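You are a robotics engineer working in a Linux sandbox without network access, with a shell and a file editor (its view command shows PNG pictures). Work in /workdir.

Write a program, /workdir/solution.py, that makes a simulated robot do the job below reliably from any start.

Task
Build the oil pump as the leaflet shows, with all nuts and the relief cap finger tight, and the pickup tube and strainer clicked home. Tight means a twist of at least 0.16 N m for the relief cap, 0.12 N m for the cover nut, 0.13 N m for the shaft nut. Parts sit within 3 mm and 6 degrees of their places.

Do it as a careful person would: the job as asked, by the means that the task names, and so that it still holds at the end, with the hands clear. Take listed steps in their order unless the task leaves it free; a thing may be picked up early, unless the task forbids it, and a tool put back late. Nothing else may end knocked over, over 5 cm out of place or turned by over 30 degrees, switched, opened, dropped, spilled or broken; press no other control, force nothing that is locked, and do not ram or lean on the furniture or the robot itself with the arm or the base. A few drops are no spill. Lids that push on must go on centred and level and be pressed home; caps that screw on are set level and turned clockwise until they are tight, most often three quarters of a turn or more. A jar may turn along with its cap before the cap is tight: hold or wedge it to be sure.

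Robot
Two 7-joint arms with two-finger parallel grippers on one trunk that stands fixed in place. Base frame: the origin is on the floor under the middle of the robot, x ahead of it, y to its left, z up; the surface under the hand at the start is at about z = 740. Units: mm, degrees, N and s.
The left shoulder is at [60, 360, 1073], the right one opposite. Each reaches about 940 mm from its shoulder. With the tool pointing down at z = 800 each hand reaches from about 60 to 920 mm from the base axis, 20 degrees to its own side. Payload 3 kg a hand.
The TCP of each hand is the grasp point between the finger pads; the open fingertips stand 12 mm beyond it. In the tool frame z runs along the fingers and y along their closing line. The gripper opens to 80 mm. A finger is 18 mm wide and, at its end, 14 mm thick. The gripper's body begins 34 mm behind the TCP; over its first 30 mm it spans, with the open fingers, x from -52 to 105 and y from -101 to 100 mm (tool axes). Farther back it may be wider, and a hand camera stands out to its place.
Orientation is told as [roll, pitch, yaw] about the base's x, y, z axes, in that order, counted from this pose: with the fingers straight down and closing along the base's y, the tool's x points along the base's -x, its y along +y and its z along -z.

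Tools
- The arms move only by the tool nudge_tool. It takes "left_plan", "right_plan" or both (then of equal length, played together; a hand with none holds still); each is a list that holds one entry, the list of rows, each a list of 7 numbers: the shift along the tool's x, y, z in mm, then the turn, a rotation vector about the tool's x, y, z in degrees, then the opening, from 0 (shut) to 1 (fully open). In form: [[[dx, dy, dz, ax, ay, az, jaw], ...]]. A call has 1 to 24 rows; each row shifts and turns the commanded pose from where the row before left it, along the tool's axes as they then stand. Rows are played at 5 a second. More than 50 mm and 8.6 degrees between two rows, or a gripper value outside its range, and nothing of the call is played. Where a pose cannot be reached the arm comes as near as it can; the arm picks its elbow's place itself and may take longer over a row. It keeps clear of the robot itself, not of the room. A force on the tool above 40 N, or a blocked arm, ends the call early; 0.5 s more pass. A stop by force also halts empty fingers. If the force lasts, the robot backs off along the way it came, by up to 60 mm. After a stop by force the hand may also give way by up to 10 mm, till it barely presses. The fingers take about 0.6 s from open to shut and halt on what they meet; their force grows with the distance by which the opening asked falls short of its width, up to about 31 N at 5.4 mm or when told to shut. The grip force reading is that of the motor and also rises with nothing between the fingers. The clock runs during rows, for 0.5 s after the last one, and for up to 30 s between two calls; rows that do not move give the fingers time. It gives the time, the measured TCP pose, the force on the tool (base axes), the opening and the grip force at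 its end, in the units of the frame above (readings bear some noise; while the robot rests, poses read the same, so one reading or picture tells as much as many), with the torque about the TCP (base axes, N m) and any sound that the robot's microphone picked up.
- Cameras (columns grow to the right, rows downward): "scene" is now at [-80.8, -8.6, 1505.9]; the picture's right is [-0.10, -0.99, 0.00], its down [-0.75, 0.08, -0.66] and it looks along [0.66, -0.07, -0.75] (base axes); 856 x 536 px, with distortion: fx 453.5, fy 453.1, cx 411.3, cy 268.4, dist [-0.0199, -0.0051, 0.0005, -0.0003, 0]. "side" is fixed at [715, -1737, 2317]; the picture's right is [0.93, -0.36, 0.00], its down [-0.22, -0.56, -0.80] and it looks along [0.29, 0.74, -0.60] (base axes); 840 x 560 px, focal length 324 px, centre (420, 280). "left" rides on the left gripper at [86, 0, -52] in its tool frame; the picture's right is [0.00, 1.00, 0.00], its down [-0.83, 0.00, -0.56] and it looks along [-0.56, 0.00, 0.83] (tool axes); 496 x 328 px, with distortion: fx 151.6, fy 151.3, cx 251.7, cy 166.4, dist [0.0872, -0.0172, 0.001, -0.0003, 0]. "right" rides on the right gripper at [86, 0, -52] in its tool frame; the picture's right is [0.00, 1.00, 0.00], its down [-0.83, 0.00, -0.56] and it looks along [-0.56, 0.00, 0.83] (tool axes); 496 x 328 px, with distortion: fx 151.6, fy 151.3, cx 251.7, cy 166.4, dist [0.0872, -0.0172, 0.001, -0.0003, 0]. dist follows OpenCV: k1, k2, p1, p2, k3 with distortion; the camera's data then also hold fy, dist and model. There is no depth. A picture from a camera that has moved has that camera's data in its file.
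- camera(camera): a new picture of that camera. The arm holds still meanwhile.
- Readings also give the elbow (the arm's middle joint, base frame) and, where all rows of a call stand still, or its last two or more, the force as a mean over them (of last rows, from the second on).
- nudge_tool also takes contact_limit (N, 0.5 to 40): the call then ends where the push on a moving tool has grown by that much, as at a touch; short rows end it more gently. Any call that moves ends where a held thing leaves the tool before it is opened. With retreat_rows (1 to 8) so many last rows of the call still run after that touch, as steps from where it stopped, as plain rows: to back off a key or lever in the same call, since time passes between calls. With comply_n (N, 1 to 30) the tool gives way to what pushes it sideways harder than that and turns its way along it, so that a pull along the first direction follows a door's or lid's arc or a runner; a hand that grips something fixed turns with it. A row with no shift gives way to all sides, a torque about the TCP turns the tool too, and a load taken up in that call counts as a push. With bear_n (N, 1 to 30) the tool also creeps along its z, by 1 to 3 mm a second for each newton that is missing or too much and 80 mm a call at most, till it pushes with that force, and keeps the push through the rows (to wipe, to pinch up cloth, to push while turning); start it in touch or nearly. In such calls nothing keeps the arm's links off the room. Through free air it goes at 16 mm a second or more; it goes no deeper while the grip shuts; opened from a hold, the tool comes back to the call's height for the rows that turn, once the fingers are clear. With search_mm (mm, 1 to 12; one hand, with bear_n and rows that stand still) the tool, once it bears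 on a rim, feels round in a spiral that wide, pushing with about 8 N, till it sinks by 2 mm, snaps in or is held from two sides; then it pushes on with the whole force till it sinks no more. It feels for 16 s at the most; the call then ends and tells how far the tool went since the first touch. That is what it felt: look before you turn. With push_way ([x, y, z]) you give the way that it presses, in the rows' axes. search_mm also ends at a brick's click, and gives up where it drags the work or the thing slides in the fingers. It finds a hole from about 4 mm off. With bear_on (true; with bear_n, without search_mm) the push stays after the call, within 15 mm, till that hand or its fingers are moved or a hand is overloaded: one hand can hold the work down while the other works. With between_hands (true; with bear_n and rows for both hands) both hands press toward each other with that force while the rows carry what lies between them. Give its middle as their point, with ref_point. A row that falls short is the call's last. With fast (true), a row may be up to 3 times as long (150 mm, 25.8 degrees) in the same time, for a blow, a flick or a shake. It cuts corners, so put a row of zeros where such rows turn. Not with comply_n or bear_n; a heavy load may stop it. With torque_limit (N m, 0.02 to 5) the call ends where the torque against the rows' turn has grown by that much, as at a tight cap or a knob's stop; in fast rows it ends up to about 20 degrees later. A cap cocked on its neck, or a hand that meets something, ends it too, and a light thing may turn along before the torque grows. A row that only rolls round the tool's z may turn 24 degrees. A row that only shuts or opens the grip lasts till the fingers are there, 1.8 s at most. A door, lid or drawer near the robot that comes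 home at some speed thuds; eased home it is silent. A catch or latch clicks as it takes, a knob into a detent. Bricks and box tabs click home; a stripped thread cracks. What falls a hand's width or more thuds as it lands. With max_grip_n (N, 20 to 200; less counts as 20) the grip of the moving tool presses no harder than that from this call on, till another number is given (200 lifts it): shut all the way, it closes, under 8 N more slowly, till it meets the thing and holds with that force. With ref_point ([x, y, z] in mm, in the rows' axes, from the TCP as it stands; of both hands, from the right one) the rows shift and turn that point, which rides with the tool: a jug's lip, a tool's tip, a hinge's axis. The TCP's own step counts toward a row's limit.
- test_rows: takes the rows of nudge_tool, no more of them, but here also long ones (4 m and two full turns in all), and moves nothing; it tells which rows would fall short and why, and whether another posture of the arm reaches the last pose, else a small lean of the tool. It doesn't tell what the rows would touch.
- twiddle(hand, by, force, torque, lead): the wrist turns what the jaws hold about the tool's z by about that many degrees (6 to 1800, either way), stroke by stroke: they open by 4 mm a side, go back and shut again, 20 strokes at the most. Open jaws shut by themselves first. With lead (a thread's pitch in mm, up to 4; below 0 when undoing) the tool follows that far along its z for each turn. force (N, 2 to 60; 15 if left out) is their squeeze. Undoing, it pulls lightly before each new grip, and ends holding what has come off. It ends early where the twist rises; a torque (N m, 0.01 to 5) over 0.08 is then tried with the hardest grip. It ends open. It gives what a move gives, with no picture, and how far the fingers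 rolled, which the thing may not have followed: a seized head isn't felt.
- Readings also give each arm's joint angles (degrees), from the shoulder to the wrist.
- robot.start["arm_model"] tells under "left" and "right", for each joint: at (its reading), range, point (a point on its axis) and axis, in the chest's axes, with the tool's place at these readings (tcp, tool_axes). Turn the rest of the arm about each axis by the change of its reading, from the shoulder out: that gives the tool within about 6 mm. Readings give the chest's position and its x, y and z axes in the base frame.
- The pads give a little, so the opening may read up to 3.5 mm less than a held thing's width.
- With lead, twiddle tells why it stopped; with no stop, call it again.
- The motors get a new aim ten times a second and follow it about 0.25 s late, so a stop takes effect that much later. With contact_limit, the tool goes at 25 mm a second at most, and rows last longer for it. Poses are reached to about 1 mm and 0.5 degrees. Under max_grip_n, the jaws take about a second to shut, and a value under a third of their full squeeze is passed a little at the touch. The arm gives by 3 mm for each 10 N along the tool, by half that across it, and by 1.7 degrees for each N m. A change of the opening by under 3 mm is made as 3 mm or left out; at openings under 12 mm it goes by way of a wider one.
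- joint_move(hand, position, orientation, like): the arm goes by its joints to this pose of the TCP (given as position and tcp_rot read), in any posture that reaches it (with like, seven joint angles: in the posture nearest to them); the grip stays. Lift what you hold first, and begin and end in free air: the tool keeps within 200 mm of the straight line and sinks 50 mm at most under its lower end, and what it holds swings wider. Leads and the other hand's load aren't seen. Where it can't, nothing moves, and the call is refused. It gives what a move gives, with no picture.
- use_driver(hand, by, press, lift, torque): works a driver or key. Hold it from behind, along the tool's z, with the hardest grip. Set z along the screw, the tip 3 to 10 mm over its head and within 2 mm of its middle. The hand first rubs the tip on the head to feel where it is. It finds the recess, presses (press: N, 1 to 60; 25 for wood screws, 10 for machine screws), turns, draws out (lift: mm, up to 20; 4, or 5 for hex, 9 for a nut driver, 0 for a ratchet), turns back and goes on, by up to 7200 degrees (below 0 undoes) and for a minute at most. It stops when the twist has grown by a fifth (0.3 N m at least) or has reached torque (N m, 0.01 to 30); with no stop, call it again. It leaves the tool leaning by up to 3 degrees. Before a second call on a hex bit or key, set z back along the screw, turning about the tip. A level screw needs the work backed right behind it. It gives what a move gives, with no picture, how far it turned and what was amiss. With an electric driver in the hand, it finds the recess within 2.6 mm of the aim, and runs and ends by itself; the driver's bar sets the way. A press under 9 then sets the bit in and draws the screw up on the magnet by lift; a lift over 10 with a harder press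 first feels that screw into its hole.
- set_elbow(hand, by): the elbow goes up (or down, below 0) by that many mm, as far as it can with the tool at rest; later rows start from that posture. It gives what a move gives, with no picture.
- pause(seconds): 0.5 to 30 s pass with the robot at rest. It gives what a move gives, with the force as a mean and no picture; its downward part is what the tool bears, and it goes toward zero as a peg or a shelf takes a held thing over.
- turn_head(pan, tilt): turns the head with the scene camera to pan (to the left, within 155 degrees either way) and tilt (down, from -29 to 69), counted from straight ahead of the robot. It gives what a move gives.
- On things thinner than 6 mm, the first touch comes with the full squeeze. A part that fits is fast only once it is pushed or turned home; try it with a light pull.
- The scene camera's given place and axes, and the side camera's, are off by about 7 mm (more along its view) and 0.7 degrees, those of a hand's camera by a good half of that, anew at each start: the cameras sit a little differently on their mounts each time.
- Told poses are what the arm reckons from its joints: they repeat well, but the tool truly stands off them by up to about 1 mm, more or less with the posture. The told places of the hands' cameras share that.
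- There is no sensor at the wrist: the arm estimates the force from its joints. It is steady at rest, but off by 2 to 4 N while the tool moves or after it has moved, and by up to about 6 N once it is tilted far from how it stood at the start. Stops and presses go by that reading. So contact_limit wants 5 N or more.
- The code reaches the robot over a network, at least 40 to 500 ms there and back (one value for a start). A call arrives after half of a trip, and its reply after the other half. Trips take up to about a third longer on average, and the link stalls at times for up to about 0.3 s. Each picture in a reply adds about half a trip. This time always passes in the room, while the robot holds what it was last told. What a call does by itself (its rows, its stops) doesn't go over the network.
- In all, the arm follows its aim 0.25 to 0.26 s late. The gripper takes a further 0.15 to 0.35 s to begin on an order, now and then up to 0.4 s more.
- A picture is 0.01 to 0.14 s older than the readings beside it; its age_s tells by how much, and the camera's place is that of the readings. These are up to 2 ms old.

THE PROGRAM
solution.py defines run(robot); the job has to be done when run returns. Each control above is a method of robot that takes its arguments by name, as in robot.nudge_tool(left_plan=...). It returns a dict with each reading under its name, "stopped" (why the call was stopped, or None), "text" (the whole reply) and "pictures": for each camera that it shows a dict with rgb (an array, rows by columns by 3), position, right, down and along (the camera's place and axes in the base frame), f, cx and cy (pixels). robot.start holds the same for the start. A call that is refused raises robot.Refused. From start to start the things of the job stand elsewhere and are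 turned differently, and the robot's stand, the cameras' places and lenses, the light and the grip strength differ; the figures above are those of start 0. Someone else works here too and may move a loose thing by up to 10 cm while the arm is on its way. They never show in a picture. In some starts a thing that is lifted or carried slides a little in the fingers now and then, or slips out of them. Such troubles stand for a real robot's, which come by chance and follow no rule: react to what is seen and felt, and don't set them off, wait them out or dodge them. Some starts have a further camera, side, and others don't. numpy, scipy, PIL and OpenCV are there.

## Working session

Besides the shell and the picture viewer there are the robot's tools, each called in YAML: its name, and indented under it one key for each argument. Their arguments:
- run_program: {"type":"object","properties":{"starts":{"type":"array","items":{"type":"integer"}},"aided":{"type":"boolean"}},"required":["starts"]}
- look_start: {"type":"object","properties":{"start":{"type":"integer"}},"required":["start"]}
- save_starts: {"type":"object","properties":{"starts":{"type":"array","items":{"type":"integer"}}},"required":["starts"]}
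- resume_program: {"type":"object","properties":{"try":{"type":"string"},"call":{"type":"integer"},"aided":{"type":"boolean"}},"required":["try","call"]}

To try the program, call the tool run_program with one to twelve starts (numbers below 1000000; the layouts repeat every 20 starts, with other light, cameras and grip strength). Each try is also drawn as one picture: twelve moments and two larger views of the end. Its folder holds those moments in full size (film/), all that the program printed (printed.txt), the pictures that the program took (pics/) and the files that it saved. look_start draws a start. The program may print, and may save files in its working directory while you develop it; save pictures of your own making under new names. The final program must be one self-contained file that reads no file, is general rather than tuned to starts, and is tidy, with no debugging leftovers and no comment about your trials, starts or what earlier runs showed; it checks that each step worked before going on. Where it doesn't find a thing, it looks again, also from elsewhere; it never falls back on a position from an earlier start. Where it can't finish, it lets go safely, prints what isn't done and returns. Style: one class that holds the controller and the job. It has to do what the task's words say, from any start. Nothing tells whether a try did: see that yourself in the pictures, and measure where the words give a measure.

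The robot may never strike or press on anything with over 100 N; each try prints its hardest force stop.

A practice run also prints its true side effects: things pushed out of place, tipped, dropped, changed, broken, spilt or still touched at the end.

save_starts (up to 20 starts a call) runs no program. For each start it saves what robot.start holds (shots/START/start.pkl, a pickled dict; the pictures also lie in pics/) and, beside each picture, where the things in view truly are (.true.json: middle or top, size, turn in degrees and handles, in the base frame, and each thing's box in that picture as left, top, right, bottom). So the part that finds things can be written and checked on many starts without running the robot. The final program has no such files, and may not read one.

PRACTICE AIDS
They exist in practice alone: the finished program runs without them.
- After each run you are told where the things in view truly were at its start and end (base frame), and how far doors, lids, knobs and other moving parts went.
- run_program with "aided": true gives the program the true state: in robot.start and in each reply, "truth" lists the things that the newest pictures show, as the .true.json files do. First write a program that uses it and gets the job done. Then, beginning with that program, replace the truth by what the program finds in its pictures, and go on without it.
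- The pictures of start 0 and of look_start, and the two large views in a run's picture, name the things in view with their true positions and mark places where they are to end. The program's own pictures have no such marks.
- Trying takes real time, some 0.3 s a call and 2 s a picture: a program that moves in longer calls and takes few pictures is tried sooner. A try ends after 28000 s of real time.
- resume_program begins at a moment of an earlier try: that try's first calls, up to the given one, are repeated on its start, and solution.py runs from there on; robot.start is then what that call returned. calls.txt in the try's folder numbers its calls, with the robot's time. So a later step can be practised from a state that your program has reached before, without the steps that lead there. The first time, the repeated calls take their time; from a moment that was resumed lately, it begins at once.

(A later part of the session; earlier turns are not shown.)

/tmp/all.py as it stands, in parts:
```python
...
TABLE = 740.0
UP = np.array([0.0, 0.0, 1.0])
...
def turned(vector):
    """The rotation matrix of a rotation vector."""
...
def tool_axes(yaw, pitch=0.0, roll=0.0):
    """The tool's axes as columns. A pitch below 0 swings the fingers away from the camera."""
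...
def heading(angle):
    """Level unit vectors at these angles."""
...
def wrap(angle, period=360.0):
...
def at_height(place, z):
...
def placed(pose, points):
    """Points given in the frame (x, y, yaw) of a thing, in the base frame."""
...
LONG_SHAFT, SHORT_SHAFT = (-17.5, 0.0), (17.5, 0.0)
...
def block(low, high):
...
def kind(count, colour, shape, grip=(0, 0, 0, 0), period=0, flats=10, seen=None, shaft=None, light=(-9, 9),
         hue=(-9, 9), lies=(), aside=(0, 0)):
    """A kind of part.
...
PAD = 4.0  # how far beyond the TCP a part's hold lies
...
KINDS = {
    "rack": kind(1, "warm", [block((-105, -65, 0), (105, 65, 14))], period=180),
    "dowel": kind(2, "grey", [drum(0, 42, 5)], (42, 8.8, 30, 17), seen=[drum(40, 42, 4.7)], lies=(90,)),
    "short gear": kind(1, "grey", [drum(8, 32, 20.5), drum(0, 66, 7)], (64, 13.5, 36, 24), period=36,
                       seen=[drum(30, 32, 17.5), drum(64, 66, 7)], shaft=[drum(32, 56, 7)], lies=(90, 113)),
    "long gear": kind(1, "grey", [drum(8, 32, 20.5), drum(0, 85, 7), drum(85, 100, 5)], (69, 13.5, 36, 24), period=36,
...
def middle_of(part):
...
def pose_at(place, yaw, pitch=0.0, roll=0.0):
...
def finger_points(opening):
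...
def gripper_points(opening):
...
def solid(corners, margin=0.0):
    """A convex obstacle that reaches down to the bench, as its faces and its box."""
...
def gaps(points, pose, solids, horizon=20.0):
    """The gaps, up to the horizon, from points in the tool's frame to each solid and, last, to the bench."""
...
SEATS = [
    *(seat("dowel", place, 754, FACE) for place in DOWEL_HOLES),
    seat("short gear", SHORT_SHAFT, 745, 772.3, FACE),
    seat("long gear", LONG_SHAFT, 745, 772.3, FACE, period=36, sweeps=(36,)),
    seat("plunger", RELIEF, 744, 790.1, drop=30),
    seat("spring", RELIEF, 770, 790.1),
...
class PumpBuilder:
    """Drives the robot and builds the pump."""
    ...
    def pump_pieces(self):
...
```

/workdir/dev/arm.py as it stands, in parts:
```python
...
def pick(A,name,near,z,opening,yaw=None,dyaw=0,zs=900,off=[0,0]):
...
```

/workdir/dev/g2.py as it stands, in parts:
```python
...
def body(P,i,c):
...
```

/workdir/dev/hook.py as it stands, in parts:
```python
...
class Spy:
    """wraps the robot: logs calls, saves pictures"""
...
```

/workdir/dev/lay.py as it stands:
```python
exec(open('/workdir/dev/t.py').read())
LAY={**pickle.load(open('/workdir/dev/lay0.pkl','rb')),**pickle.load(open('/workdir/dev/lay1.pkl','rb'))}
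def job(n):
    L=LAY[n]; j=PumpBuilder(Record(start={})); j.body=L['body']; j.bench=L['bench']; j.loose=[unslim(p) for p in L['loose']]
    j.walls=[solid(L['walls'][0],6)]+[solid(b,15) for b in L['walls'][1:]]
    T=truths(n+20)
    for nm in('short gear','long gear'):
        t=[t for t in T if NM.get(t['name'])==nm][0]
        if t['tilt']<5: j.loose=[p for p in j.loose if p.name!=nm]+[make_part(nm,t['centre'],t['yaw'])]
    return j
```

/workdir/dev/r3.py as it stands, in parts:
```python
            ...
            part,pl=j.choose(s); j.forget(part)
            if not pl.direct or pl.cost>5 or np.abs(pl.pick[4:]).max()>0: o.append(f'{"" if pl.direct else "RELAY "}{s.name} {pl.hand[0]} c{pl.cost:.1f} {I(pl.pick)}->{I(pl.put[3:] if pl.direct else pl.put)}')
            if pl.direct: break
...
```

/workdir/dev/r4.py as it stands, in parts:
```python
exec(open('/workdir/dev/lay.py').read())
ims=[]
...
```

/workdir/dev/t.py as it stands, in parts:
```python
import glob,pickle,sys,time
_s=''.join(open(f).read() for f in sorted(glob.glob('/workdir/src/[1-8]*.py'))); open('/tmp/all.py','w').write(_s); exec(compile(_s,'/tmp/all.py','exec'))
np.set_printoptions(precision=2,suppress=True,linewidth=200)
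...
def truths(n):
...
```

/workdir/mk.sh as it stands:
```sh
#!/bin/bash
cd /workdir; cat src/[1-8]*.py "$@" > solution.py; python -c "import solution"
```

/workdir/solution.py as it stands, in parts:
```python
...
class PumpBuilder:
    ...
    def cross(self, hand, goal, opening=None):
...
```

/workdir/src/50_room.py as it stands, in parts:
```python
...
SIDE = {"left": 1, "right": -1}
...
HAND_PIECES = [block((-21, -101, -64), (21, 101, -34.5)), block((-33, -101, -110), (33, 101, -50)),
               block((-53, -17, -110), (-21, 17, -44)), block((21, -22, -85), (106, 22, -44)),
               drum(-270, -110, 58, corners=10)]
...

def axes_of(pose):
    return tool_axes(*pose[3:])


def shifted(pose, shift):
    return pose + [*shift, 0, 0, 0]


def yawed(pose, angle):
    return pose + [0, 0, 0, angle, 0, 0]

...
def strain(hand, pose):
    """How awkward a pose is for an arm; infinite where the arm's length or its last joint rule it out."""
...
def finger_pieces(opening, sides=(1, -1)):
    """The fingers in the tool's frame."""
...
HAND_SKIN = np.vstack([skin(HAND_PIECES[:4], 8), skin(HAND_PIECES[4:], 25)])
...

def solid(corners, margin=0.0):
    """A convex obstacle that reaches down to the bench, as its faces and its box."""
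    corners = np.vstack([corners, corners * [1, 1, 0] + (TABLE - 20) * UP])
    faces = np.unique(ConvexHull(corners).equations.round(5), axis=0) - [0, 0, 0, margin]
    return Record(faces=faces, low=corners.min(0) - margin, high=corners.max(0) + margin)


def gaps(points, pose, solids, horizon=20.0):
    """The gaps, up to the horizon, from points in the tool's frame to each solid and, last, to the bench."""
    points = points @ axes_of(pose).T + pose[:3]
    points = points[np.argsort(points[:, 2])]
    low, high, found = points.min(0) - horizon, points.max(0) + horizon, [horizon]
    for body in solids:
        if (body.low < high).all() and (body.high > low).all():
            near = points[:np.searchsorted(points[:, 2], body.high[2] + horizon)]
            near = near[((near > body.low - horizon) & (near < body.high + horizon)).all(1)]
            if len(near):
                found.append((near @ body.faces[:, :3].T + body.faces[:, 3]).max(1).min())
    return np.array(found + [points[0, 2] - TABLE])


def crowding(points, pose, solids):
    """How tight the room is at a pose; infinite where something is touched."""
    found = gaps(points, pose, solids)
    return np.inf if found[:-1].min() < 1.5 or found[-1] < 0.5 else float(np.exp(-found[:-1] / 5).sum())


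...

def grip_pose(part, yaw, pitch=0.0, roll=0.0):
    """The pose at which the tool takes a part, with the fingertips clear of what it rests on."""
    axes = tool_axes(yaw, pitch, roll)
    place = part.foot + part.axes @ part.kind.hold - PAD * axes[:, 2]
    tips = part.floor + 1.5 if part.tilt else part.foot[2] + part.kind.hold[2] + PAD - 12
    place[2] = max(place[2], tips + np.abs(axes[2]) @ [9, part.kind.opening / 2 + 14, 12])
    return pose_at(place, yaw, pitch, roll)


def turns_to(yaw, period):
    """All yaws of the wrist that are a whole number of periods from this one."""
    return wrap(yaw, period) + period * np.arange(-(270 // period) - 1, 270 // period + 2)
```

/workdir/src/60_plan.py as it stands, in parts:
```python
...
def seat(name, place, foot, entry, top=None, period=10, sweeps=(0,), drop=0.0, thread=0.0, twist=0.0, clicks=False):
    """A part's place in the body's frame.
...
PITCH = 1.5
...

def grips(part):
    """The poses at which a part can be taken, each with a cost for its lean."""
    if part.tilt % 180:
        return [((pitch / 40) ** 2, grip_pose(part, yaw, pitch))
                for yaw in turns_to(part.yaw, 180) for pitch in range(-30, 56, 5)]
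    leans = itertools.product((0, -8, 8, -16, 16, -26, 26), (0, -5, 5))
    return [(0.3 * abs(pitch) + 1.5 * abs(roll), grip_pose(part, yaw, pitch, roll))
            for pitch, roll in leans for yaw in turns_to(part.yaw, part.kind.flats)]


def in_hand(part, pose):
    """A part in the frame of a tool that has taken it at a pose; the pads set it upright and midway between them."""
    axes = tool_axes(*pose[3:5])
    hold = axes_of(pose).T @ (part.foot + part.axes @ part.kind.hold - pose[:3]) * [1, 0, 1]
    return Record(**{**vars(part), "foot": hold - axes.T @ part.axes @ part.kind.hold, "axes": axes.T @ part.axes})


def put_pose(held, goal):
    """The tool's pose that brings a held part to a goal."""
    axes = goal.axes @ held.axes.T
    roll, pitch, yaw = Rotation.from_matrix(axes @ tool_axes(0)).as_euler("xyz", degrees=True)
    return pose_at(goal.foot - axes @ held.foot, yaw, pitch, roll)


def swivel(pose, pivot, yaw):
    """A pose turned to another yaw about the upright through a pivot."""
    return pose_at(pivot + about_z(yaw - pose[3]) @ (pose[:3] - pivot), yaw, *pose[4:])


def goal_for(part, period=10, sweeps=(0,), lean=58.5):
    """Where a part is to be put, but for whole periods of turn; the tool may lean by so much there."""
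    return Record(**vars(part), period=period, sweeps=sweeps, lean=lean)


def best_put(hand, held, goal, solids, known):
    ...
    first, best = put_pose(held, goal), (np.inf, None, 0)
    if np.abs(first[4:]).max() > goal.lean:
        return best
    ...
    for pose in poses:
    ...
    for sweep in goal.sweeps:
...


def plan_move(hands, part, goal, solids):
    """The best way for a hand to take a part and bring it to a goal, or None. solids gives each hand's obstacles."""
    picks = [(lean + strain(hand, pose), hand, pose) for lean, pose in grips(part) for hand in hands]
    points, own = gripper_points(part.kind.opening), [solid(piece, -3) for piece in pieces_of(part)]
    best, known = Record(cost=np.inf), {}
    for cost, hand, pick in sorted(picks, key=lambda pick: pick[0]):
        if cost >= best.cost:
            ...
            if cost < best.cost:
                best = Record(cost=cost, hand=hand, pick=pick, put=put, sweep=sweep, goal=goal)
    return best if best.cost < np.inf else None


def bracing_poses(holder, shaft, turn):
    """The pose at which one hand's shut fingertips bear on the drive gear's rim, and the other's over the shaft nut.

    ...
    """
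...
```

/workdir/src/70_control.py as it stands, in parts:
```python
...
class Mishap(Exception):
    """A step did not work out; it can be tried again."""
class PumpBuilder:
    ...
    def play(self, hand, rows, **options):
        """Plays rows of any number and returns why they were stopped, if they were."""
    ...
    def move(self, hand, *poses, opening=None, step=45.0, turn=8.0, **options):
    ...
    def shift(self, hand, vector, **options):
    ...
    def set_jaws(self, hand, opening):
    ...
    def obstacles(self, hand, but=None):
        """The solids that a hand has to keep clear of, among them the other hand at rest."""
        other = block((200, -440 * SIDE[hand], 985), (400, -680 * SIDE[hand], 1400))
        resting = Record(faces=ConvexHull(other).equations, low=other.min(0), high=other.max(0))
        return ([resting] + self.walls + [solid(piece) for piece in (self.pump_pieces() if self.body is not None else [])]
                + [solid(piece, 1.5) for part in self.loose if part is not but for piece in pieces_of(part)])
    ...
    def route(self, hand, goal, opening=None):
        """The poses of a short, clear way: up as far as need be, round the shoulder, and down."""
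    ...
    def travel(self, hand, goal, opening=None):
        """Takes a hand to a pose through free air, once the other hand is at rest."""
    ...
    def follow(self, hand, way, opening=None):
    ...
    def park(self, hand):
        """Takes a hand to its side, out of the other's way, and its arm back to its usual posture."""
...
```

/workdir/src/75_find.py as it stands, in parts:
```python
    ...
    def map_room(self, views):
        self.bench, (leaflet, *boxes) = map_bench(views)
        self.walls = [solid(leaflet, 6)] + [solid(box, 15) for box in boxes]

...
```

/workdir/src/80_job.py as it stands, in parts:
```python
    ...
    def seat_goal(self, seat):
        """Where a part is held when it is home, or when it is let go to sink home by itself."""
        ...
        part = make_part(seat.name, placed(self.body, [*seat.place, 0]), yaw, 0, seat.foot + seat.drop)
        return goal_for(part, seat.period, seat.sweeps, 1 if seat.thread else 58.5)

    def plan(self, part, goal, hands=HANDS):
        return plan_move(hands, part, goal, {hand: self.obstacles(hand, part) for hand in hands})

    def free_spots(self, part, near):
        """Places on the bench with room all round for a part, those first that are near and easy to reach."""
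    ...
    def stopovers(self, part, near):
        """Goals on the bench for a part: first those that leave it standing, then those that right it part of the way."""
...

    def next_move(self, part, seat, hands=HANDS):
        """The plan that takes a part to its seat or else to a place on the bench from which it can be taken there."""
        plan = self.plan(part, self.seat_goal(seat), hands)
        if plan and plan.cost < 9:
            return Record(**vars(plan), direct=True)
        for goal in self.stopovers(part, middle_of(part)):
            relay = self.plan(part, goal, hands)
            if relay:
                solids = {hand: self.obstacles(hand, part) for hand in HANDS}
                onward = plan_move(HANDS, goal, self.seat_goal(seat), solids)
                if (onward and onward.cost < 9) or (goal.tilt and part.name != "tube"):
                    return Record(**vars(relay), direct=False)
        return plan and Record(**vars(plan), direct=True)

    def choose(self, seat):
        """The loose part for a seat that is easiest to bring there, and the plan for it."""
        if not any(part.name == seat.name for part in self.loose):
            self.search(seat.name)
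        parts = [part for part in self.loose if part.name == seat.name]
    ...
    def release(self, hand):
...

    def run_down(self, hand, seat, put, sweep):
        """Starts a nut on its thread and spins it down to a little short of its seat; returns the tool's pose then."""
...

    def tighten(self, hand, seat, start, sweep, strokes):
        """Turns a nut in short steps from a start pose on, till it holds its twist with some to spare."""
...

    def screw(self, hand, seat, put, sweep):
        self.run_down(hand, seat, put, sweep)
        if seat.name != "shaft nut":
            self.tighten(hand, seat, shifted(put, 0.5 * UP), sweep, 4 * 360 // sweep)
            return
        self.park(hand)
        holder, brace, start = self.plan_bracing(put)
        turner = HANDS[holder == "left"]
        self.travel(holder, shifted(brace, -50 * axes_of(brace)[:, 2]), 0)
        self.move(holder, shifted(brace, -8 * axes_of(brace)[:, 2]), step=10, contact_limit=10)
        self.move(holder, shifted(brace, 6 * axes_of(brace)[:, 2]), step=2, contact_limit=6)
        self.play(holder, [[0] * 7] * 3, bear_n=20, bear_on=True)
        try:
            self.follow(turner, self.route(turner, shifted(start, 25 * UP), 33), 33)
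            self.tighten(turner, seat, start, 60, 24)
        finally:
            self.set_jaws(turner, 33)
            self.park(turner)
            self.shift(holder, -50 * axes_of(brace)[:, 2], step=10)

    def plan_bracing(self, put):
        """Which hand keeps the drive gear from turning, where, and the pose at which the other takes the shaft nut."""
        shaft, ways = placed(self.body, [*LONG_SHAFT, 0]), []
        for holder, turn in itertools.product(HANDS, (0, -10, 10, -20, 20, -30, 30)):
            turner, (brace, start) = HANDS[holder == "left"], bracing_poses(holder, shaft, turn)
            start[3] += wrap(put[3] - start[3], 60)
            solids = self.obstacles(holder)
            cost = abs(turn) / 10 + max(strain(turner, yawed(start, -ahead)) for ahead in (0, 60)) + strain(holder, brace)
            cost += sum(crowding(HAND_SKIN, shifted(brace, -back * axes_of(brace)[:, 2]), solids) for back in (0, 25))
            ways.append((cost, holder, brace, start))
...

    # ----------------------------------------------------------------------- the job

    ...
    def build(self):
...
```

View /workdir/v/a.png

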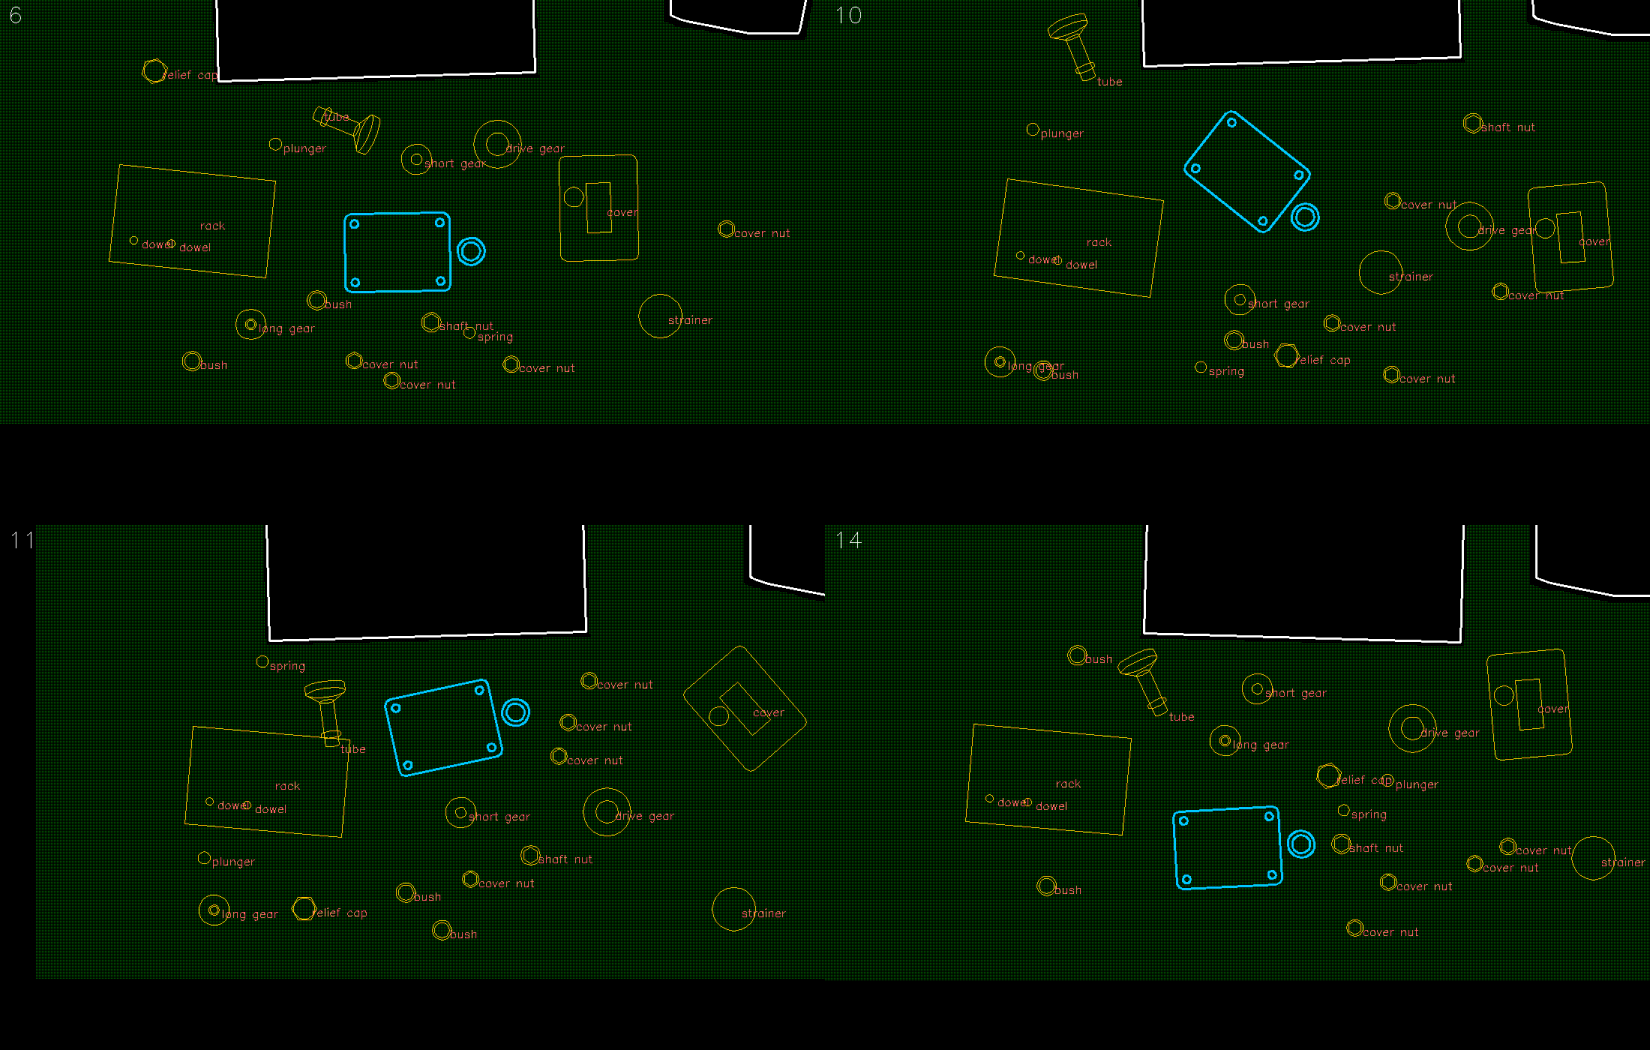

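```bash
cd /workdir; cat > dev/r5.py <<'E'
exec(open('/workdir/dev/lay.py').read())
for n in (11,0):
  j=job(n); j.fitted=SEATS[:10]; j.loose=[]
  pts=np.vstack([gripper_points(26),finger_points(15.5)])
  for s in SEATS[10:14]:
    P=placed(j.body,[*s.place,s.foot+16.5]); print(n,s.place,P.round())
    pump=[solid(p) for p in j.pump_pieces()]
    print(' '.join(f"{y}:{gaps(pts,pose_at(P,y+j.body[2]),pump)[:-1].min():.0f}/{gaps(pts,pose_at(P,y+j.body[2]),j.walls)[:-1].min():.0f}".replace('/20','') for y in range(-180,180,10)))
print(LAY[11]['walls'][0].round())
print([t for t in truths(31) if 'leaf' in t['name'] or 'body' in t['name']])
E
python dev/r5.py; cat shots/11/pics/*scene.true.json 2>/dev/null | head -c 600; ls shots
```

```text
11 (57.0, 39.0) [ 730. -139.  807.]
-180:3/-1 -170:3/0 -160:3/4 -150:3/9 -140:3/9 -130:3/3 -120:3/-1 -110:2/-2 -100:1/-0 -90:2/-2 -80:-0/-1 -70:-3/3 -60:-4/10 -50:-2/8 -40:3/3 -30:3/0 -20:3/-1 -10:3/1 0:3/-1 10:3/0 20:3/4 30:3/9 40:3/17 50:3 60:3 70:2 80:1 90:2 100:-0 110:-3 120:-4/16 130:-2/8 140:3/3 150:3/0 160:3/-1 170:3/1
11 (-57.0, -39.0) [630. -43. 807.]
-180:3 -170:3 -160:3 -150:3 -140:3 -130:3 -120:3 -110:3 -100:3 -90:3 -80:3 -70:-2 -60:-3 -50:-3 -40:-2 -30:-1 -20:-1 -10:3 0:3 10:3 20:3 30:3 40:3 50:3 60:3 70:3 80:3 90:3 100:3 110:-2 120:-3 130:-3 140:-2 150:-1 160:-1 170:3
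11 (-57.0, 39.0) [706. -27. 807.]
-180:3/19 -170:3 -160:-1 -150:-2 -140:-3 -130:-2 -120:-2/18 -110:-2/17 -100:3/19 -90:3/17 -80:3/18 -70:3 -60:3 -50:3 -40:3 -30:3 -20:3/19 -10:3 0:3/19 10:3 20:-1 30:-2 40:-3 50:-2 60:-2 70:-2 80:3 90:3 100:3 110:3 120:3 130:3 140:3 150:3 160:3/19 170:3
11 (57.0, -39.0) [ 654. -155.  807.]
-180:1 -170:1 -160:-1 -150:-1 -140:3 -130:-1 -120:-4 -110:-3 -100:-0 -90:3 -80:3 -70:3 -60:3 -50:3 -40:3 -30:3 -20:-1 -10:-1 0:1 10:1 20:-1 30:-1 40:3 50:-1 60:-4 70:-3 80:-0 90:3 100:3 110:3 120:3 130:3 140:3 150:3 160:-1 170:-1
0 (57.0, 39.0) [680.  17. 807.]
-180:3 -170:3 -160:3 -150:3 -140:3 -130:3 -120:3 -110:2 -100:1 -90:2 -80:-0 -70:-3 -60:-4 -50:-2 -40:3 -30:3 -20:3 -10:3 0:3 10:3 20:3 30:3 40:3 50:3 60:3 70:2 80:1 90:2 100:-0 110:-3 120:-4 130:-2 140:3 150:3 160:3 170:3
0 (-57.0, -39.0) [562. -55. 807.]
-180:3 -170:3 -160:3 -150:3 -140:3 -130:3 -120:3 -110:3 -100:3 -90:3 -80:3 -70:-2 -60:-3 -50:-3 -40:-2 -30:-1 -20:-1 -10:3 0:3 10:3 20:3 30:3 40:3 50:3 60:3 70:3 80:3 90:3 100:3 110:-2 120:-3 130:-3 140:-2 150:-1 160:-1 170:3
0 (-57.0, 39.0) [566.  23. 807.]
-180:3 -170:3 -160:-1 -150:-2 -140:-3 -130:-2 -120:-2 -110:-2 -100:3 -90:3 -80:3 -70:3 -60:3 -50:3 -40:3 -30:3 -20:3 -10:3 0:3 10:3 20:-1 30:-2 40:-3 50:-2 60:-2 70:-2 80:3 90:3 100:3 110:3 120:3 130:3 140:3 150:3 160:3 170:3
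0 (57.0, -39.0) [676. -61. 807.]
-180:1 -170:1 -160:-1 -150:-1 -140:3 -130:-1 -120:-4 -110:-3 -100:-0 -90:3 -80:3 -70:3 -60:3 -50:3 -40:3 -30:3 -20:-1 -10:-1 0:1 10:1 20:-1 30:-1 40:3 50:-1 60:-4 70:-3 80:-0 90:3 100:3 110:3 120:3 130:3 140:3 150:3 160:-1 170:-1
[[ 808. -281.  740.]
 [ 796.  141.  740.]
 [ 900. -278. 1008.]
 [ 889.  143. 1008.]
 [1002. -276.  740.]
 [ 991.  146.  740.]]
[{'name': 'oil pump body', 'centre': [685.0, -114.0, 772.0], 'size': [186.0, 104.0, 63.0], 'yaw': -78.0, 'tilt': 0, 'foot_top_z': [740.0, 803.0]}]
{"time_s": 0.0, "things": [{"name": "oil pump body", "centre": [685.0, -114.0, 772.0], "size": [186.0, 104.0, 63.0], "yaw": -78.0, "tilt": 0, "foot_top_z": [740.0, 803.0], "box": [320, 189, 396, 246]}, {"name": "dowel", "centre": [581.0, 221.0, 765.0], "size": [10.0, 10.0, 42.0], "yaw": -95.0, "tilt": 0, "foot_top_z": [744.0, 786.0], "box": [217, 266, 226, 278]}, {"name": "dowel", "centre": [576.0, 171.0, 765.0], "size": [10.0, 10.0, 42.0], "yaw": -95.0, "tilt": 0, "foot_top_z": [744.0, 786.0], "box": [240, 263, 249, 275]}, {"name": "long-shaft gear", "centre": [437.0, 215.0, 790.0], "size": [0
1
10
11
12
13
14
15
16
17
18
19
2
3
4
5
6
7
8
9
```

```bash
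cd /workdir; python - <<'E'
def sub(p,*pairs):
    p='/workdir/src/'+p; s=open(p).read()
    for a,b in zip(pairs[::2],pairs[1::2]):
        assert s.count(a)==1,(p,a,s.count(a)); s=s.replace(a,b)
    open(p,'w').write(s)
open('/workdir/dev/sub.py','w').write('''def sub(p,*pairs):
    p='/workdir/src/'+p; s=open(p).read()
    for a,b in zip(pairs[::2],pairs[1::2]):
        assert s.count(a)==1,(p,a,s.count(a)); s=s.replace(a,b)
    open(p,'w').write(s)
def cut(p,a,b,new):
    p='/workdir/src/'+p; s=open(p).read(); i=s.index(a); k=s.index(b,i+1) if b else len(s)
    open(p,'w').write(s[:i]+new+s[k:])
''')
exec(open('/workdir/dev/sub.py').read())
cut('50_room.py','def solid(','def gaps(','''def hull(corners, margin=0.0):
    """A convex obstacle, as its faces and its box."""
    faces = np.unique(ConvexHull(corners).equations.round(5), axis=0) - [0, 0, 0, margin]
    return Record(faces=faces, low=corners.min(0) - margin, high=corners.max(0) + margin)


def solid(corners, margin=0.0):
    """A convex obstacle that reaches down to the bench."""
    return hull(np.vstack([corners, corners * [1, 1, 0] + (TABLE - 20) * UP]), margin)


''')
sub('50_room.py','float(np.exp(-found[:-1] / 5).sum())','float(np.exp((4 - found[:-1]) / 3).sum())',
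'''def axes_of(pose):
    return tool_axes(*pose[3:])
''','''def axes_of(pose):
    return tool_axes(*pose[3:])


def pose_with(place, axes, near=0.0):
    """The pose of a tool with these axes, with the yaw that is nearest to a given one."""
    rest = axes @ tool_axes(0)
    yaw, roll = np.degrees(np.arctan2([rest[1, 0], rest[2, 1]], [rest[0, 0], rest[2, 2]]))
    return pose_at(place, near + wrap(yaw - near), -np.degrees(np.arcsin(np.clip(rest[2, 0], -1, 1))), roll)
''')
cut('50_room.py','def grip_pose(','def turns_to','''def grip_pose(part, yaw, pitch=0.0, roll=0.0):
    """The pose at which the tool takes a part, with the fingertips clear of what it rests on.

    On a lying part the tool rolls about the part's axis.
    """
    axes = turned(roll * part.axes[:, 2]) @ tool_axes(yaw, pitch) if part.tilt % 180 else tool_axes(yaw, pitch, roll)
    place = part.foot + part.axes @ part.kind.hold - PAD * axes[:, 2]
    tips = part.floor + 1.5 if part.tilt else part.foot[2] + part.kind.hold[2] + PAD - 12
    place[2] = max(place[2], tips + np.abs(axes[2]) @ [9, part.kind.opening / 2 + 14, 12])
    return pose_with(place, axes, yaw)


''')
cut('60_plan.py','def grips(','def swivel','''def grips(part):
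    """The poses at which a part can be taken, each with a cost for its lean."""
    if part.tilt % 180:
        leans = itertools.product(range(-30, 56, 5), (0, -12, 12, -24, 24))
        return [((pitch / 40) ** 2 + abs(roll) / 4, grip_pose(part, yaw, pitch, roll))
                for pitch, roll in leans for yaw in turns_to(part.yaw, 180)]
    leans = itertools.product((0, -8, 8, -16, 16, -26, 26), (0, -5, 5))
    return [(0.3 * abs(pitch) + 1.5 * abs(roll), grip_pose(part, yaw, pitch, roll))
            for pitch, roll in leans for yaw in turns_to(part.yaw, part.kind.flats)]


def in_hand(part, pose):
    """A part in the frame of a tool that has taken it at a pose; the pads set it along and midway between them."""
    own = axes_of(pose).T @ part.axes
    up = own[:, 2] * [1, 0, 1] / np.linalg.norm(own[::2, 2])
    ahead = np.cross([0, own[1, 1], 0] if part.tilt % 180 else own[:, 1], up)
    ahead /= np.linalg.norm(ahead)
    axes = np.column_stack([ahead, np.cross(up, ahead), up])
    hold = axes_of(pose).T @ (part.foot + part.axes @ part.kind.hold - pose[:3]) * [1, 0, 1]
    return Record(**{**vars(part), "foot": hold - axes @ part.kind.hold, "axes": axes})


def put_pose(held, goal):
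    """The tool's pose that brings a held part to a goal."""
    axes = goal.axes @ held.axes.T
    return pose_with(goal.foot - axes @ held.foot, axes)


''')
cut('60_plan.py','def bracing_poses',None,'''def bracing(holder, shaft, yaw, solids):
    """How one hand's shut fingertips, from this yaw, keep the drive gear from turning while the other turns the nut.

    The hands lean apart, so that their wrists have room. Gives the cost and the poses at which both begin.
    """
    turner, axes = HANDS[holder == "left"], tool_axes(yaw, -58)
    brace = pose_at(at_height(shaft, 822) - 33 * heading(yaw) - 12 * axes[:, 2], yaw, -58)
    start = pose_at(at_height(shaft, 850), wrap(yaw + 180) + 30, -20)
    cost = strain(holder, brace) + sum(crowding(HAND_SKIN, shifted(brace, -back * axes[:, 2]), solids) for back in (0, 25))
    solids = solids + [hull(piece @ axes.T + brace[:3]) for piece in HAND_PIECES + finger_pieces(0)]
    cost += max(strain(turner, pose) + crowding(gripper_points(33), pose, solids)
                for pose in (yawed(start, -turn) for turn in (0, 30, 60)))
    return Record(cost=cost + abs(abs(yaw) - 90) / 10, holder=holder, turner=turner, brace=brace, start=start)
''')
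sub('70_control.py','''        other = block((200, -440 * SIDE[hand], 985), (400, -680 * SIDE[hand], 1400))
        resting = Record(faces=ConvexHull(other).equations, low=other.min(0), high=other.max(0))
''','''        resting = hull(block((200, -440 * SIDE[hand], 985), (400, -680 * SIDE[hand], 1400)))
''')
sub('75_find.py','solid(leaflet, 6)','solid(leaflet, 3)')
sub('80_job.py','1 if seat.thread else 58.5)','1 if seat.thread else 58.5 if seat.name == "tube" else 27)')
cut('80_job.py','    def next_move','    def choose','''    def next_move(self, part, seat, hands=HANDS):
        """The plan that takes a part to its seat or else to a place on the bench from which it can be taken there."""
        def leans(way):
            return np.abs(way.pick[4:]).max() > 1

        plan = self.plan(part, self.seat_goal(seat), hands)
        if plan is None or (leans(plan) and part.name != "tube"):
            solids = {hand: self.obstacles(hand, part) for hand in HANDS}
            for goal in self.stopovers(part, middle_of(part)):
                relay = plan_move(hands, part, goal, solids)
                if relay is None or (plan and leans(relay)):
                    continue
                onward = plan_move(HANDS, goal, self.seat_goal(seat), solids)
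                if onward and (part.name == "tube" or not leans(onward)) or (goal.tilt and part.name != "tube"):
                    return Record(**vars(relay), direct=False)
        return plan and Record(**vars(plan), direct=True)

''')
cut('80_job.py','    def run_down','    def tighten','''    def run_down(self, hand, seat, put, sweep, next_yaw):
        """Starts a nut on its thread and spins it to a little short of its seat, with its flats set for the next yaw."""
        def stroke(angle, lead=0.0, jaw=0.0):
            count = int(np.ceil(abs(angle) / 24))
            return [[0, 0, lead * angle / count / 360, 0, 0, angle / count, jaw]] * count

        total, jaw = (seat.thread / PITCH - 0.7) * 360, KINDS[seat.name].release / 80
        total -= (total - put[3] + next_yaw) % 60
        self.play(hand, [[0] * 7] * 2 + stroke(sweep), bear_n=8, torque_limit=0.4)
        self.release(hand)
        for done in np.arange(sweep, total - 1, sweep):
            now, aim = self.pose(hand), shifted(put, (seat.thread - PITCH * done / 360) * UP)
            back = [[*axes_of(now).T @ (aim - now)[:3] * 0.7, 0, 0, 0, jaw]] + stroke(now[3] - aim[3], jaw=jaw)
            if self.play(hand, back + [[0] * 7] + stroke(min(sweep, total - done), PITCH), torque_limit=0.4):
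                break
        self.set_jaws(hand, 80 * jaw)

''')
cut('80_job.py','    def screw','    # ----------------------------------------------------------------------- the job','''    def screw(self, hand, seat, put, sweep):
        if seat.name != "shaft nut":
            self.run_down(hand, seat, put, sweep, put[3])
            self.tighten(hand, seat, shifted(put, 0.5 * UP), sweep, 4 * 360 // sweep)
            return
        way = self.plan_bracing()
        self.run_down(hand, seat, put, sweep, way.start[3])
        inward = axes_of(way.brace)[:, 2]
        self.travel(way.holder, shifted(way.brace, -40 * inward), 0)
        self.move(way.holder, shifted(way.brace, -8 * inward), step=5, contact_limit=10)
        self.move(way.holder, shifted(way.brace, 6 * inward), step=2, contact_limit=6)
        self.play(way.holder, [[0] * 7] * 3, bear_n=20, bear_on=True)
        try:
            self.follow(way.turner, self.route(way.turner, shifted(way.start, 25 * UP), 33), 33)
            self.tighten(way.turner, seat, way.start, 60, 24)
        finally:
            self.set_jaws(way.turner, 33)
            self.park(way.turner)
            self.shift(way.holder, -40 * inward, step=10)

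    def plan_bracing(self):
        shaft = placed(self.body, [*LONG_SHAFT, 0])
        way = min((bracing(holder, shaft, -yaw * SIDE[holder], self.obstacles(holder))
                   for holder in HANDS for yaw in range(60, 121, 10)), key=lambda way: way.cost)
        if way.cost == np.inf:
            raise Mishap("there is no room to hold the drive gear")
        return way

''')
E
sed -i "s/solid(L\['walls'\]\[0\],6)/solid(L['walls'][0],3)/" dev/lay.py
sed -i "s/h,b,st=j.plan_bracing(pl.put); o.append(.*/w=j.plan_bracing(); o.append(f'brace {w.holder[0]} {I(w.brace[3])} {I(w.start[3])} c{w.cost:.1f}')/; s/pl.cost>5 or/pl.cost>9 or/" dev/r3.py
(OMP_NUM_THREADS=1 python dev/r3.py 0 > /tmp/a0 2>&1 & OMP_NUM_THREADS=1 python dev/r3.py 1 > /tmp/a1 2>&1; wait); cat /tmp/a0 /tmp/a1 | sort -n
```

```text
0 8 brace r 90 -60 c1.7 | tube r c3.6 [445, -36, 771, 83, 20, 0]->[87, -57, 0]
1 12 RELAY short gear l c4.3 [696, 60, 755, -188, 15, 0]->[427, 310, 766, 0, 38, 0] | RELAY short gear r c3.1 [420, 310, 763, 180, 45, 0]->[448, 308, 803, 40, -45, 0] | brace l -90 120 c1.7 | tube r c2.4 [709, 16, 770, 132, 35, 0]->[72, -42, 0]
2 10 RELAY cover r c0.6 [597, -359, 765, 37, 0, 0]->[615, -455, 765, 180, 0, 0] | brace l -90 120 c2.2 | tube l c2.0 [383, -47, 770, -27, 35, 0]->[-72, -42, 0]
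3 8 brace l -90 120 c1.7 | tube l c2.8 [791, 352, 770, -108, -30, 0]->[-159, 47, 0]
4 8 brace r 90 -60 c2.1 | tube l c2.3 [575, 383, 770, -180, 40, 0]->[-81, -37, 0]
5 9 brace r 90 -60 c1.7 | tube l c2.6 [844, 306, 770, -70, -30, 0]->[-130, 47, 0]
6 12 relief cap l c11.3 [855, 294, 766, -74, 0, 5]->[-19, 0, 0] | shaft nut l c14.0 [521, -74, 760, 0, 0, -5]->[41, 0, 0] | brace l -90 120 c1.8 | tube r c6.4 [770, 8, 771, 68, -20, 0]->[171, 57, 0]
7 10 brace l -80 130 c2.7 | tube r c2.0 [508, 142, 770, 177, 40, 0]->[100, -37, 0]
8 15 cover nut r c14.7 [306, -104, 759, 0, 0, -5]->[142, 0, 0] | brace l -90 120 c1.7 | tube r c10.3 [660, -123, 775, -4, 17, 25]->[87, -57, 0]
9 14 plunger l c7.7 [854, 304, 773, -50, -16, 0]->[-114, -16, 0] | brace l -90 120 c1.7 | tube l c2.3 [608, 87, 770, -45, 30, 0]->[-74, -47, 0]
10 14 RELAY cover r c0.3 [648, -478, 765, 5, 0, 0]->[639, -560, 765, 135, 0, 0] | brace l -90 120 c2.3 | RELAY tube l c8.0 [914, 178, 775, -154, 19, 25]->[476, -50, 775, 0, 20, 0] | tube r c2.1 [473, -50, 770, 180, 35, 0]->[72, -42, 0]
11 18 RELAY spring l c1.4 [768, 151, 778, -50, 0, 0]->[450, 220, 778, -60, 0, 0] | brace r 70 -80 c4.5 | tube l c6.5 [733, 68, 771, 1, 19, -12]->[2, -57, 0]
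12 18 cover r c9.0 [650, -242, 770, -89, 0, -5]->[90, 0, 0] | brace l -90 120 c2.2 | tube l c2.2 [635, 270, 770, 15, 30, 0]->[-80, -47, 0]
13 23 RELAY cover r c0.8 [740, -173, 765, 57, 0, 0]->[765, -215, 765, 180, 0, 0] | cover nut r c16.6 [708, -38, 759, 180, 0, -5]->[55, 0, 0] | brace l -90 120 c2.2 | tube l c2.2 [612, 498, 770, -95, -30, 0]->[-170, 47, 0]
14 16 RELAY shaft nut r c6.5 [525, -189, 759, 60, -16, 0]->[449, -231, 759, 60, -16, 0] | brace l -90 120 c2.2 | RELAY tube l c2.1 [767, 83, 771, -155, 20, 0]->[656, -20, 771, 0, 20, 0] | tube r c2.5 [653, -20, 771, 180, 25, 0]->[113, -52, 0]
15 15 brace l -90 120 c2.2 | tube l c2.7 [416, 171, 771, -170, -20, 0]->[-167, 57, 0]
16 21 RELAY dowel l c0.0 [642, 284, 786, -90, 0, 0]->[570, 40, 782, -90, 0, 0] | brace r 100 -50 c3.7 | tube r c2.0 [465, 165, 770, 165, 40, 0]->[102, -37, 0]
17 21 short gear l c3.4 [855, 188, 805, -33, -8, 0]->[-109, -8, 0] | spring r c3.9 [801, -42, 779, 40, -8, 0]->[111, -8, 0] | brace r 90 -60 c1.7 | tube r c2.4 [765, 35, 770, 60, -30, 0]->[101, 47, 0]
18 23 RELAY long gear l c0.7 [784, 100, 809, -20, 0, 0]->[480, 100, 809, -80, 0, 0] | bush l c7.7 [850, 214, 771, -40, -8, 0]->[-9, -8, 0] | bush r c11.3 [795, 26, 772, 10, -16, 0]->[131, -16, 0] | brace r 90 -60 c2.6 | RELAY tube r c6.6 [653, -57, 771, -12, 0, 0]->[445, -50, 771, 0, 0, 0] | tube r c2.1 [442, -50, 770, 180, 40, 0]->[51, -37, 0]
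19 28 RELAY dowel l c0.0 [680, 242, 786, -70, 0, 0]->[540, 130, 782, -70, 0, 0] | short gear l c3.8 [821, 88, 805, -34, -8, 0]->[-62, -8, 0] | COVER NUT it was not found | brace r 90 -60 c2.9 | tube r c13.7 [599, -157, 775, 6, 17, 25]->[8, -57, 0]
```

```bash
cd /workdir; python - <<'E'
exec(open('/workdir/dev/sub.py').read())
sub('60_plan.py','''    picks = [(lean + strain(hand, pose), hand, pose) for lean, pose in grips(part) for hand in hands]''',
'''    picks = [(lean + strain(hand, pose), lean, hand, pose) for lean, pose in grips(part) for hand in hands]''',
'for cost, hand, pick in sorted','for cost, lean, hand, pick in sorted','Record(cost=cost, hand=hand, pick','Record(cost=cost, lean=lean, hand=hand, pick')
cut('80_job.py','    def next_move','    def choose','''    def next_move(self, part, seat, hands=HANDS):
        """The plan that takes a part to its seat or, to spare a leaning grip, to a better place on the bench."""
        solids, home = {hand: self.obstacles(hand, part) for hand in HANDS}, self.seat_goal(seat)
        plan = plan_move(hands, part, home, solids)
        if plan is None or plan.lean > 2:
            for goal in self.stopovers(part, middle_of(part)):
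                relay = plan_move(hands, part, goal, solids)
                if relay is None or (plan and relay.lean >= plan.lean):
                    continue
                onward = plan_move(HANDS, goal, home, solids)
                if (onward and onward.lean <= 2) or (goal.tilt and part.name != "tube"):
                    return Record(**vars(relay), direct=False)
        return plan and Record(**vars(plan), direct=True)

''')
cut('80_job.py','    def plan(self','    def free_spots','')
sub('60_plan.py','return Record(**vars(part), period=period, sweeps=sweeps, lean=lean)','return Record(**vars(part), period=period, sweeps=sweeps, most_lean=lean)','goal.lean','goal.most_lean')
E
cat > dev/full.py <<'E'

NM={'long-shaft gear':'long gear','short-shaft gear':'short gear','relief plunger':'plunger','relief spring':'spring','flanged bush':'bush','pump cover':'cover','pickup tube':'tube','pickup strainer':'strainer'}
I=lambda a:np.rint(a).astype(int).tolist()
def instrument(j,spy):
    def say(*a): print('>',*a,file=spy.log,flush=True)
    def wrapm(name,pre=None,post=None):
        f=getattr(j,name)
        def g(*a,**k):
            if pre: pre(*a,**k)
            r=f(*a,**k)
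            if post: post(r,*a,**k)
            return r
        setattr(j,name,g)
    def tag(t): spy.tag=t.replace(' ','-')
    def near(name,p):
        T=[t for t in spy.truth or [] if NM.get(t['name'],t['name'])==name]
        return min(T,key=lambda t:np.linalg.norm(np.subtract(t['centre'],p))) if T else None
    def tdiff(p):
        m=middle_of(p); t=near(p.name,m)
        return f"true-est {np.round(np.subtract(t['centre'],m),1).tolist()} yaw {t['yaw']}/{p.yaw:.0f} tilt {t['tilt']}" if t else ''
    def heldtrue(hand):
        h=j.held[hand]
        if h and spy.truth:
            P=j.pose(hand); A=axes_of(P); m=P[:3]+A@middle_of(h); t=near(h.name,m)
            if t:
                d=np.subtract(t['centre'],m); say('held',h.name,(A.T@d).round(1).tolist(),'tilt',t['tilt'])
                if np.abs(d).max()>2 or t['tilt']>2: print(f"  #{spy.n} SLID {h.name} tool {(A.T@d).round(1).tolist()} tilt {t['tilt']}")
    def bodytrue():
        t=near('oil pump body',[600,0,770])
        return (np.r_[np.array(t['centre'][:2])-23.4*heading(t['yaw'])[:2],t['yaw']]-j.body).round(1).tolist() if t else ''
    wrapm('survey',lambda:tag('survey'),lambda r:print(f"survey t{j.state['clock']:.0f} n{len(j.loose)} grip",[(p.name,p.tilt,round(p.score,2)) for p in j.loose if p.score<.45 or (p.tilt and p.name!='tube')]))
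    wrapm('fit',lambda s:say('FIT',s.name,len(j.fitted)),lambda r,s:say('DONE',s.name))
    wrapm('search',lambda n:(tag('search'),print(f'  #{spy.n} search',n)))
    wrapm('inspect',lambda h,p,y:tag('nadir_'+p.name),lambda r,h,p,y:say('inspect',p.name,round(r.score,2),(middle_of(r)-middle_of(p)).round(1).tolist(),tdiff(r)))
    wrapm('hover',lambda pl,p:(tag('hover_'+p.name),say('plan',pl.hand,'direct' if pl.direct else 'RELAY',round(pl.cost,1),I(pl.pick),I(pl.put),pl.sweep)),lambda r,pl,p:r or print(f'  #{spy.n} hover doubt',p.name))
    wrapm('locate_body',lambda h,y:tag('body'),lambda r,h,y:(say('body',j.body.round(1).tolist(),bodytrue()),heldtrue(h)))
    wrapm('feel_top',None,lambda r,h,s:(say('proud',round(r,1)),abs(r)>1.2 and print(f'  #{spy.n} proud {s.name} {r:.1f}')))
    wrapm('feel_for_hole',lambda h:print(f'  #{spy.n} feel for hole',j.held[h].name))
    wrapm('set_down',lambda h,g,y:print(f'  #{spy.n} set down',g.name,g.tilt))
    wrapm('recover',lambda h:print(f'  #{spy.n} recover',h))
    wrapm('tighten',lambda *a:say('tighten'),lambda r,*a:say('tight'))
def run(robot):
    spy=Spy(robot); j=PumpBuilder(spy); spy.job=j; t0=time.process_time(); instrument(j,spy)
    try: j.build()
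    except Exception: traceback.print_exc(file=__import__('sys').stdout)
    print(f"end t{j.state['clock']:.0f} cpu{time.process_time()-t0:.0f} calls{spy.n}")
E
./mk.sh dev/hook.py dev/full.py
```

```text
(no output)
```

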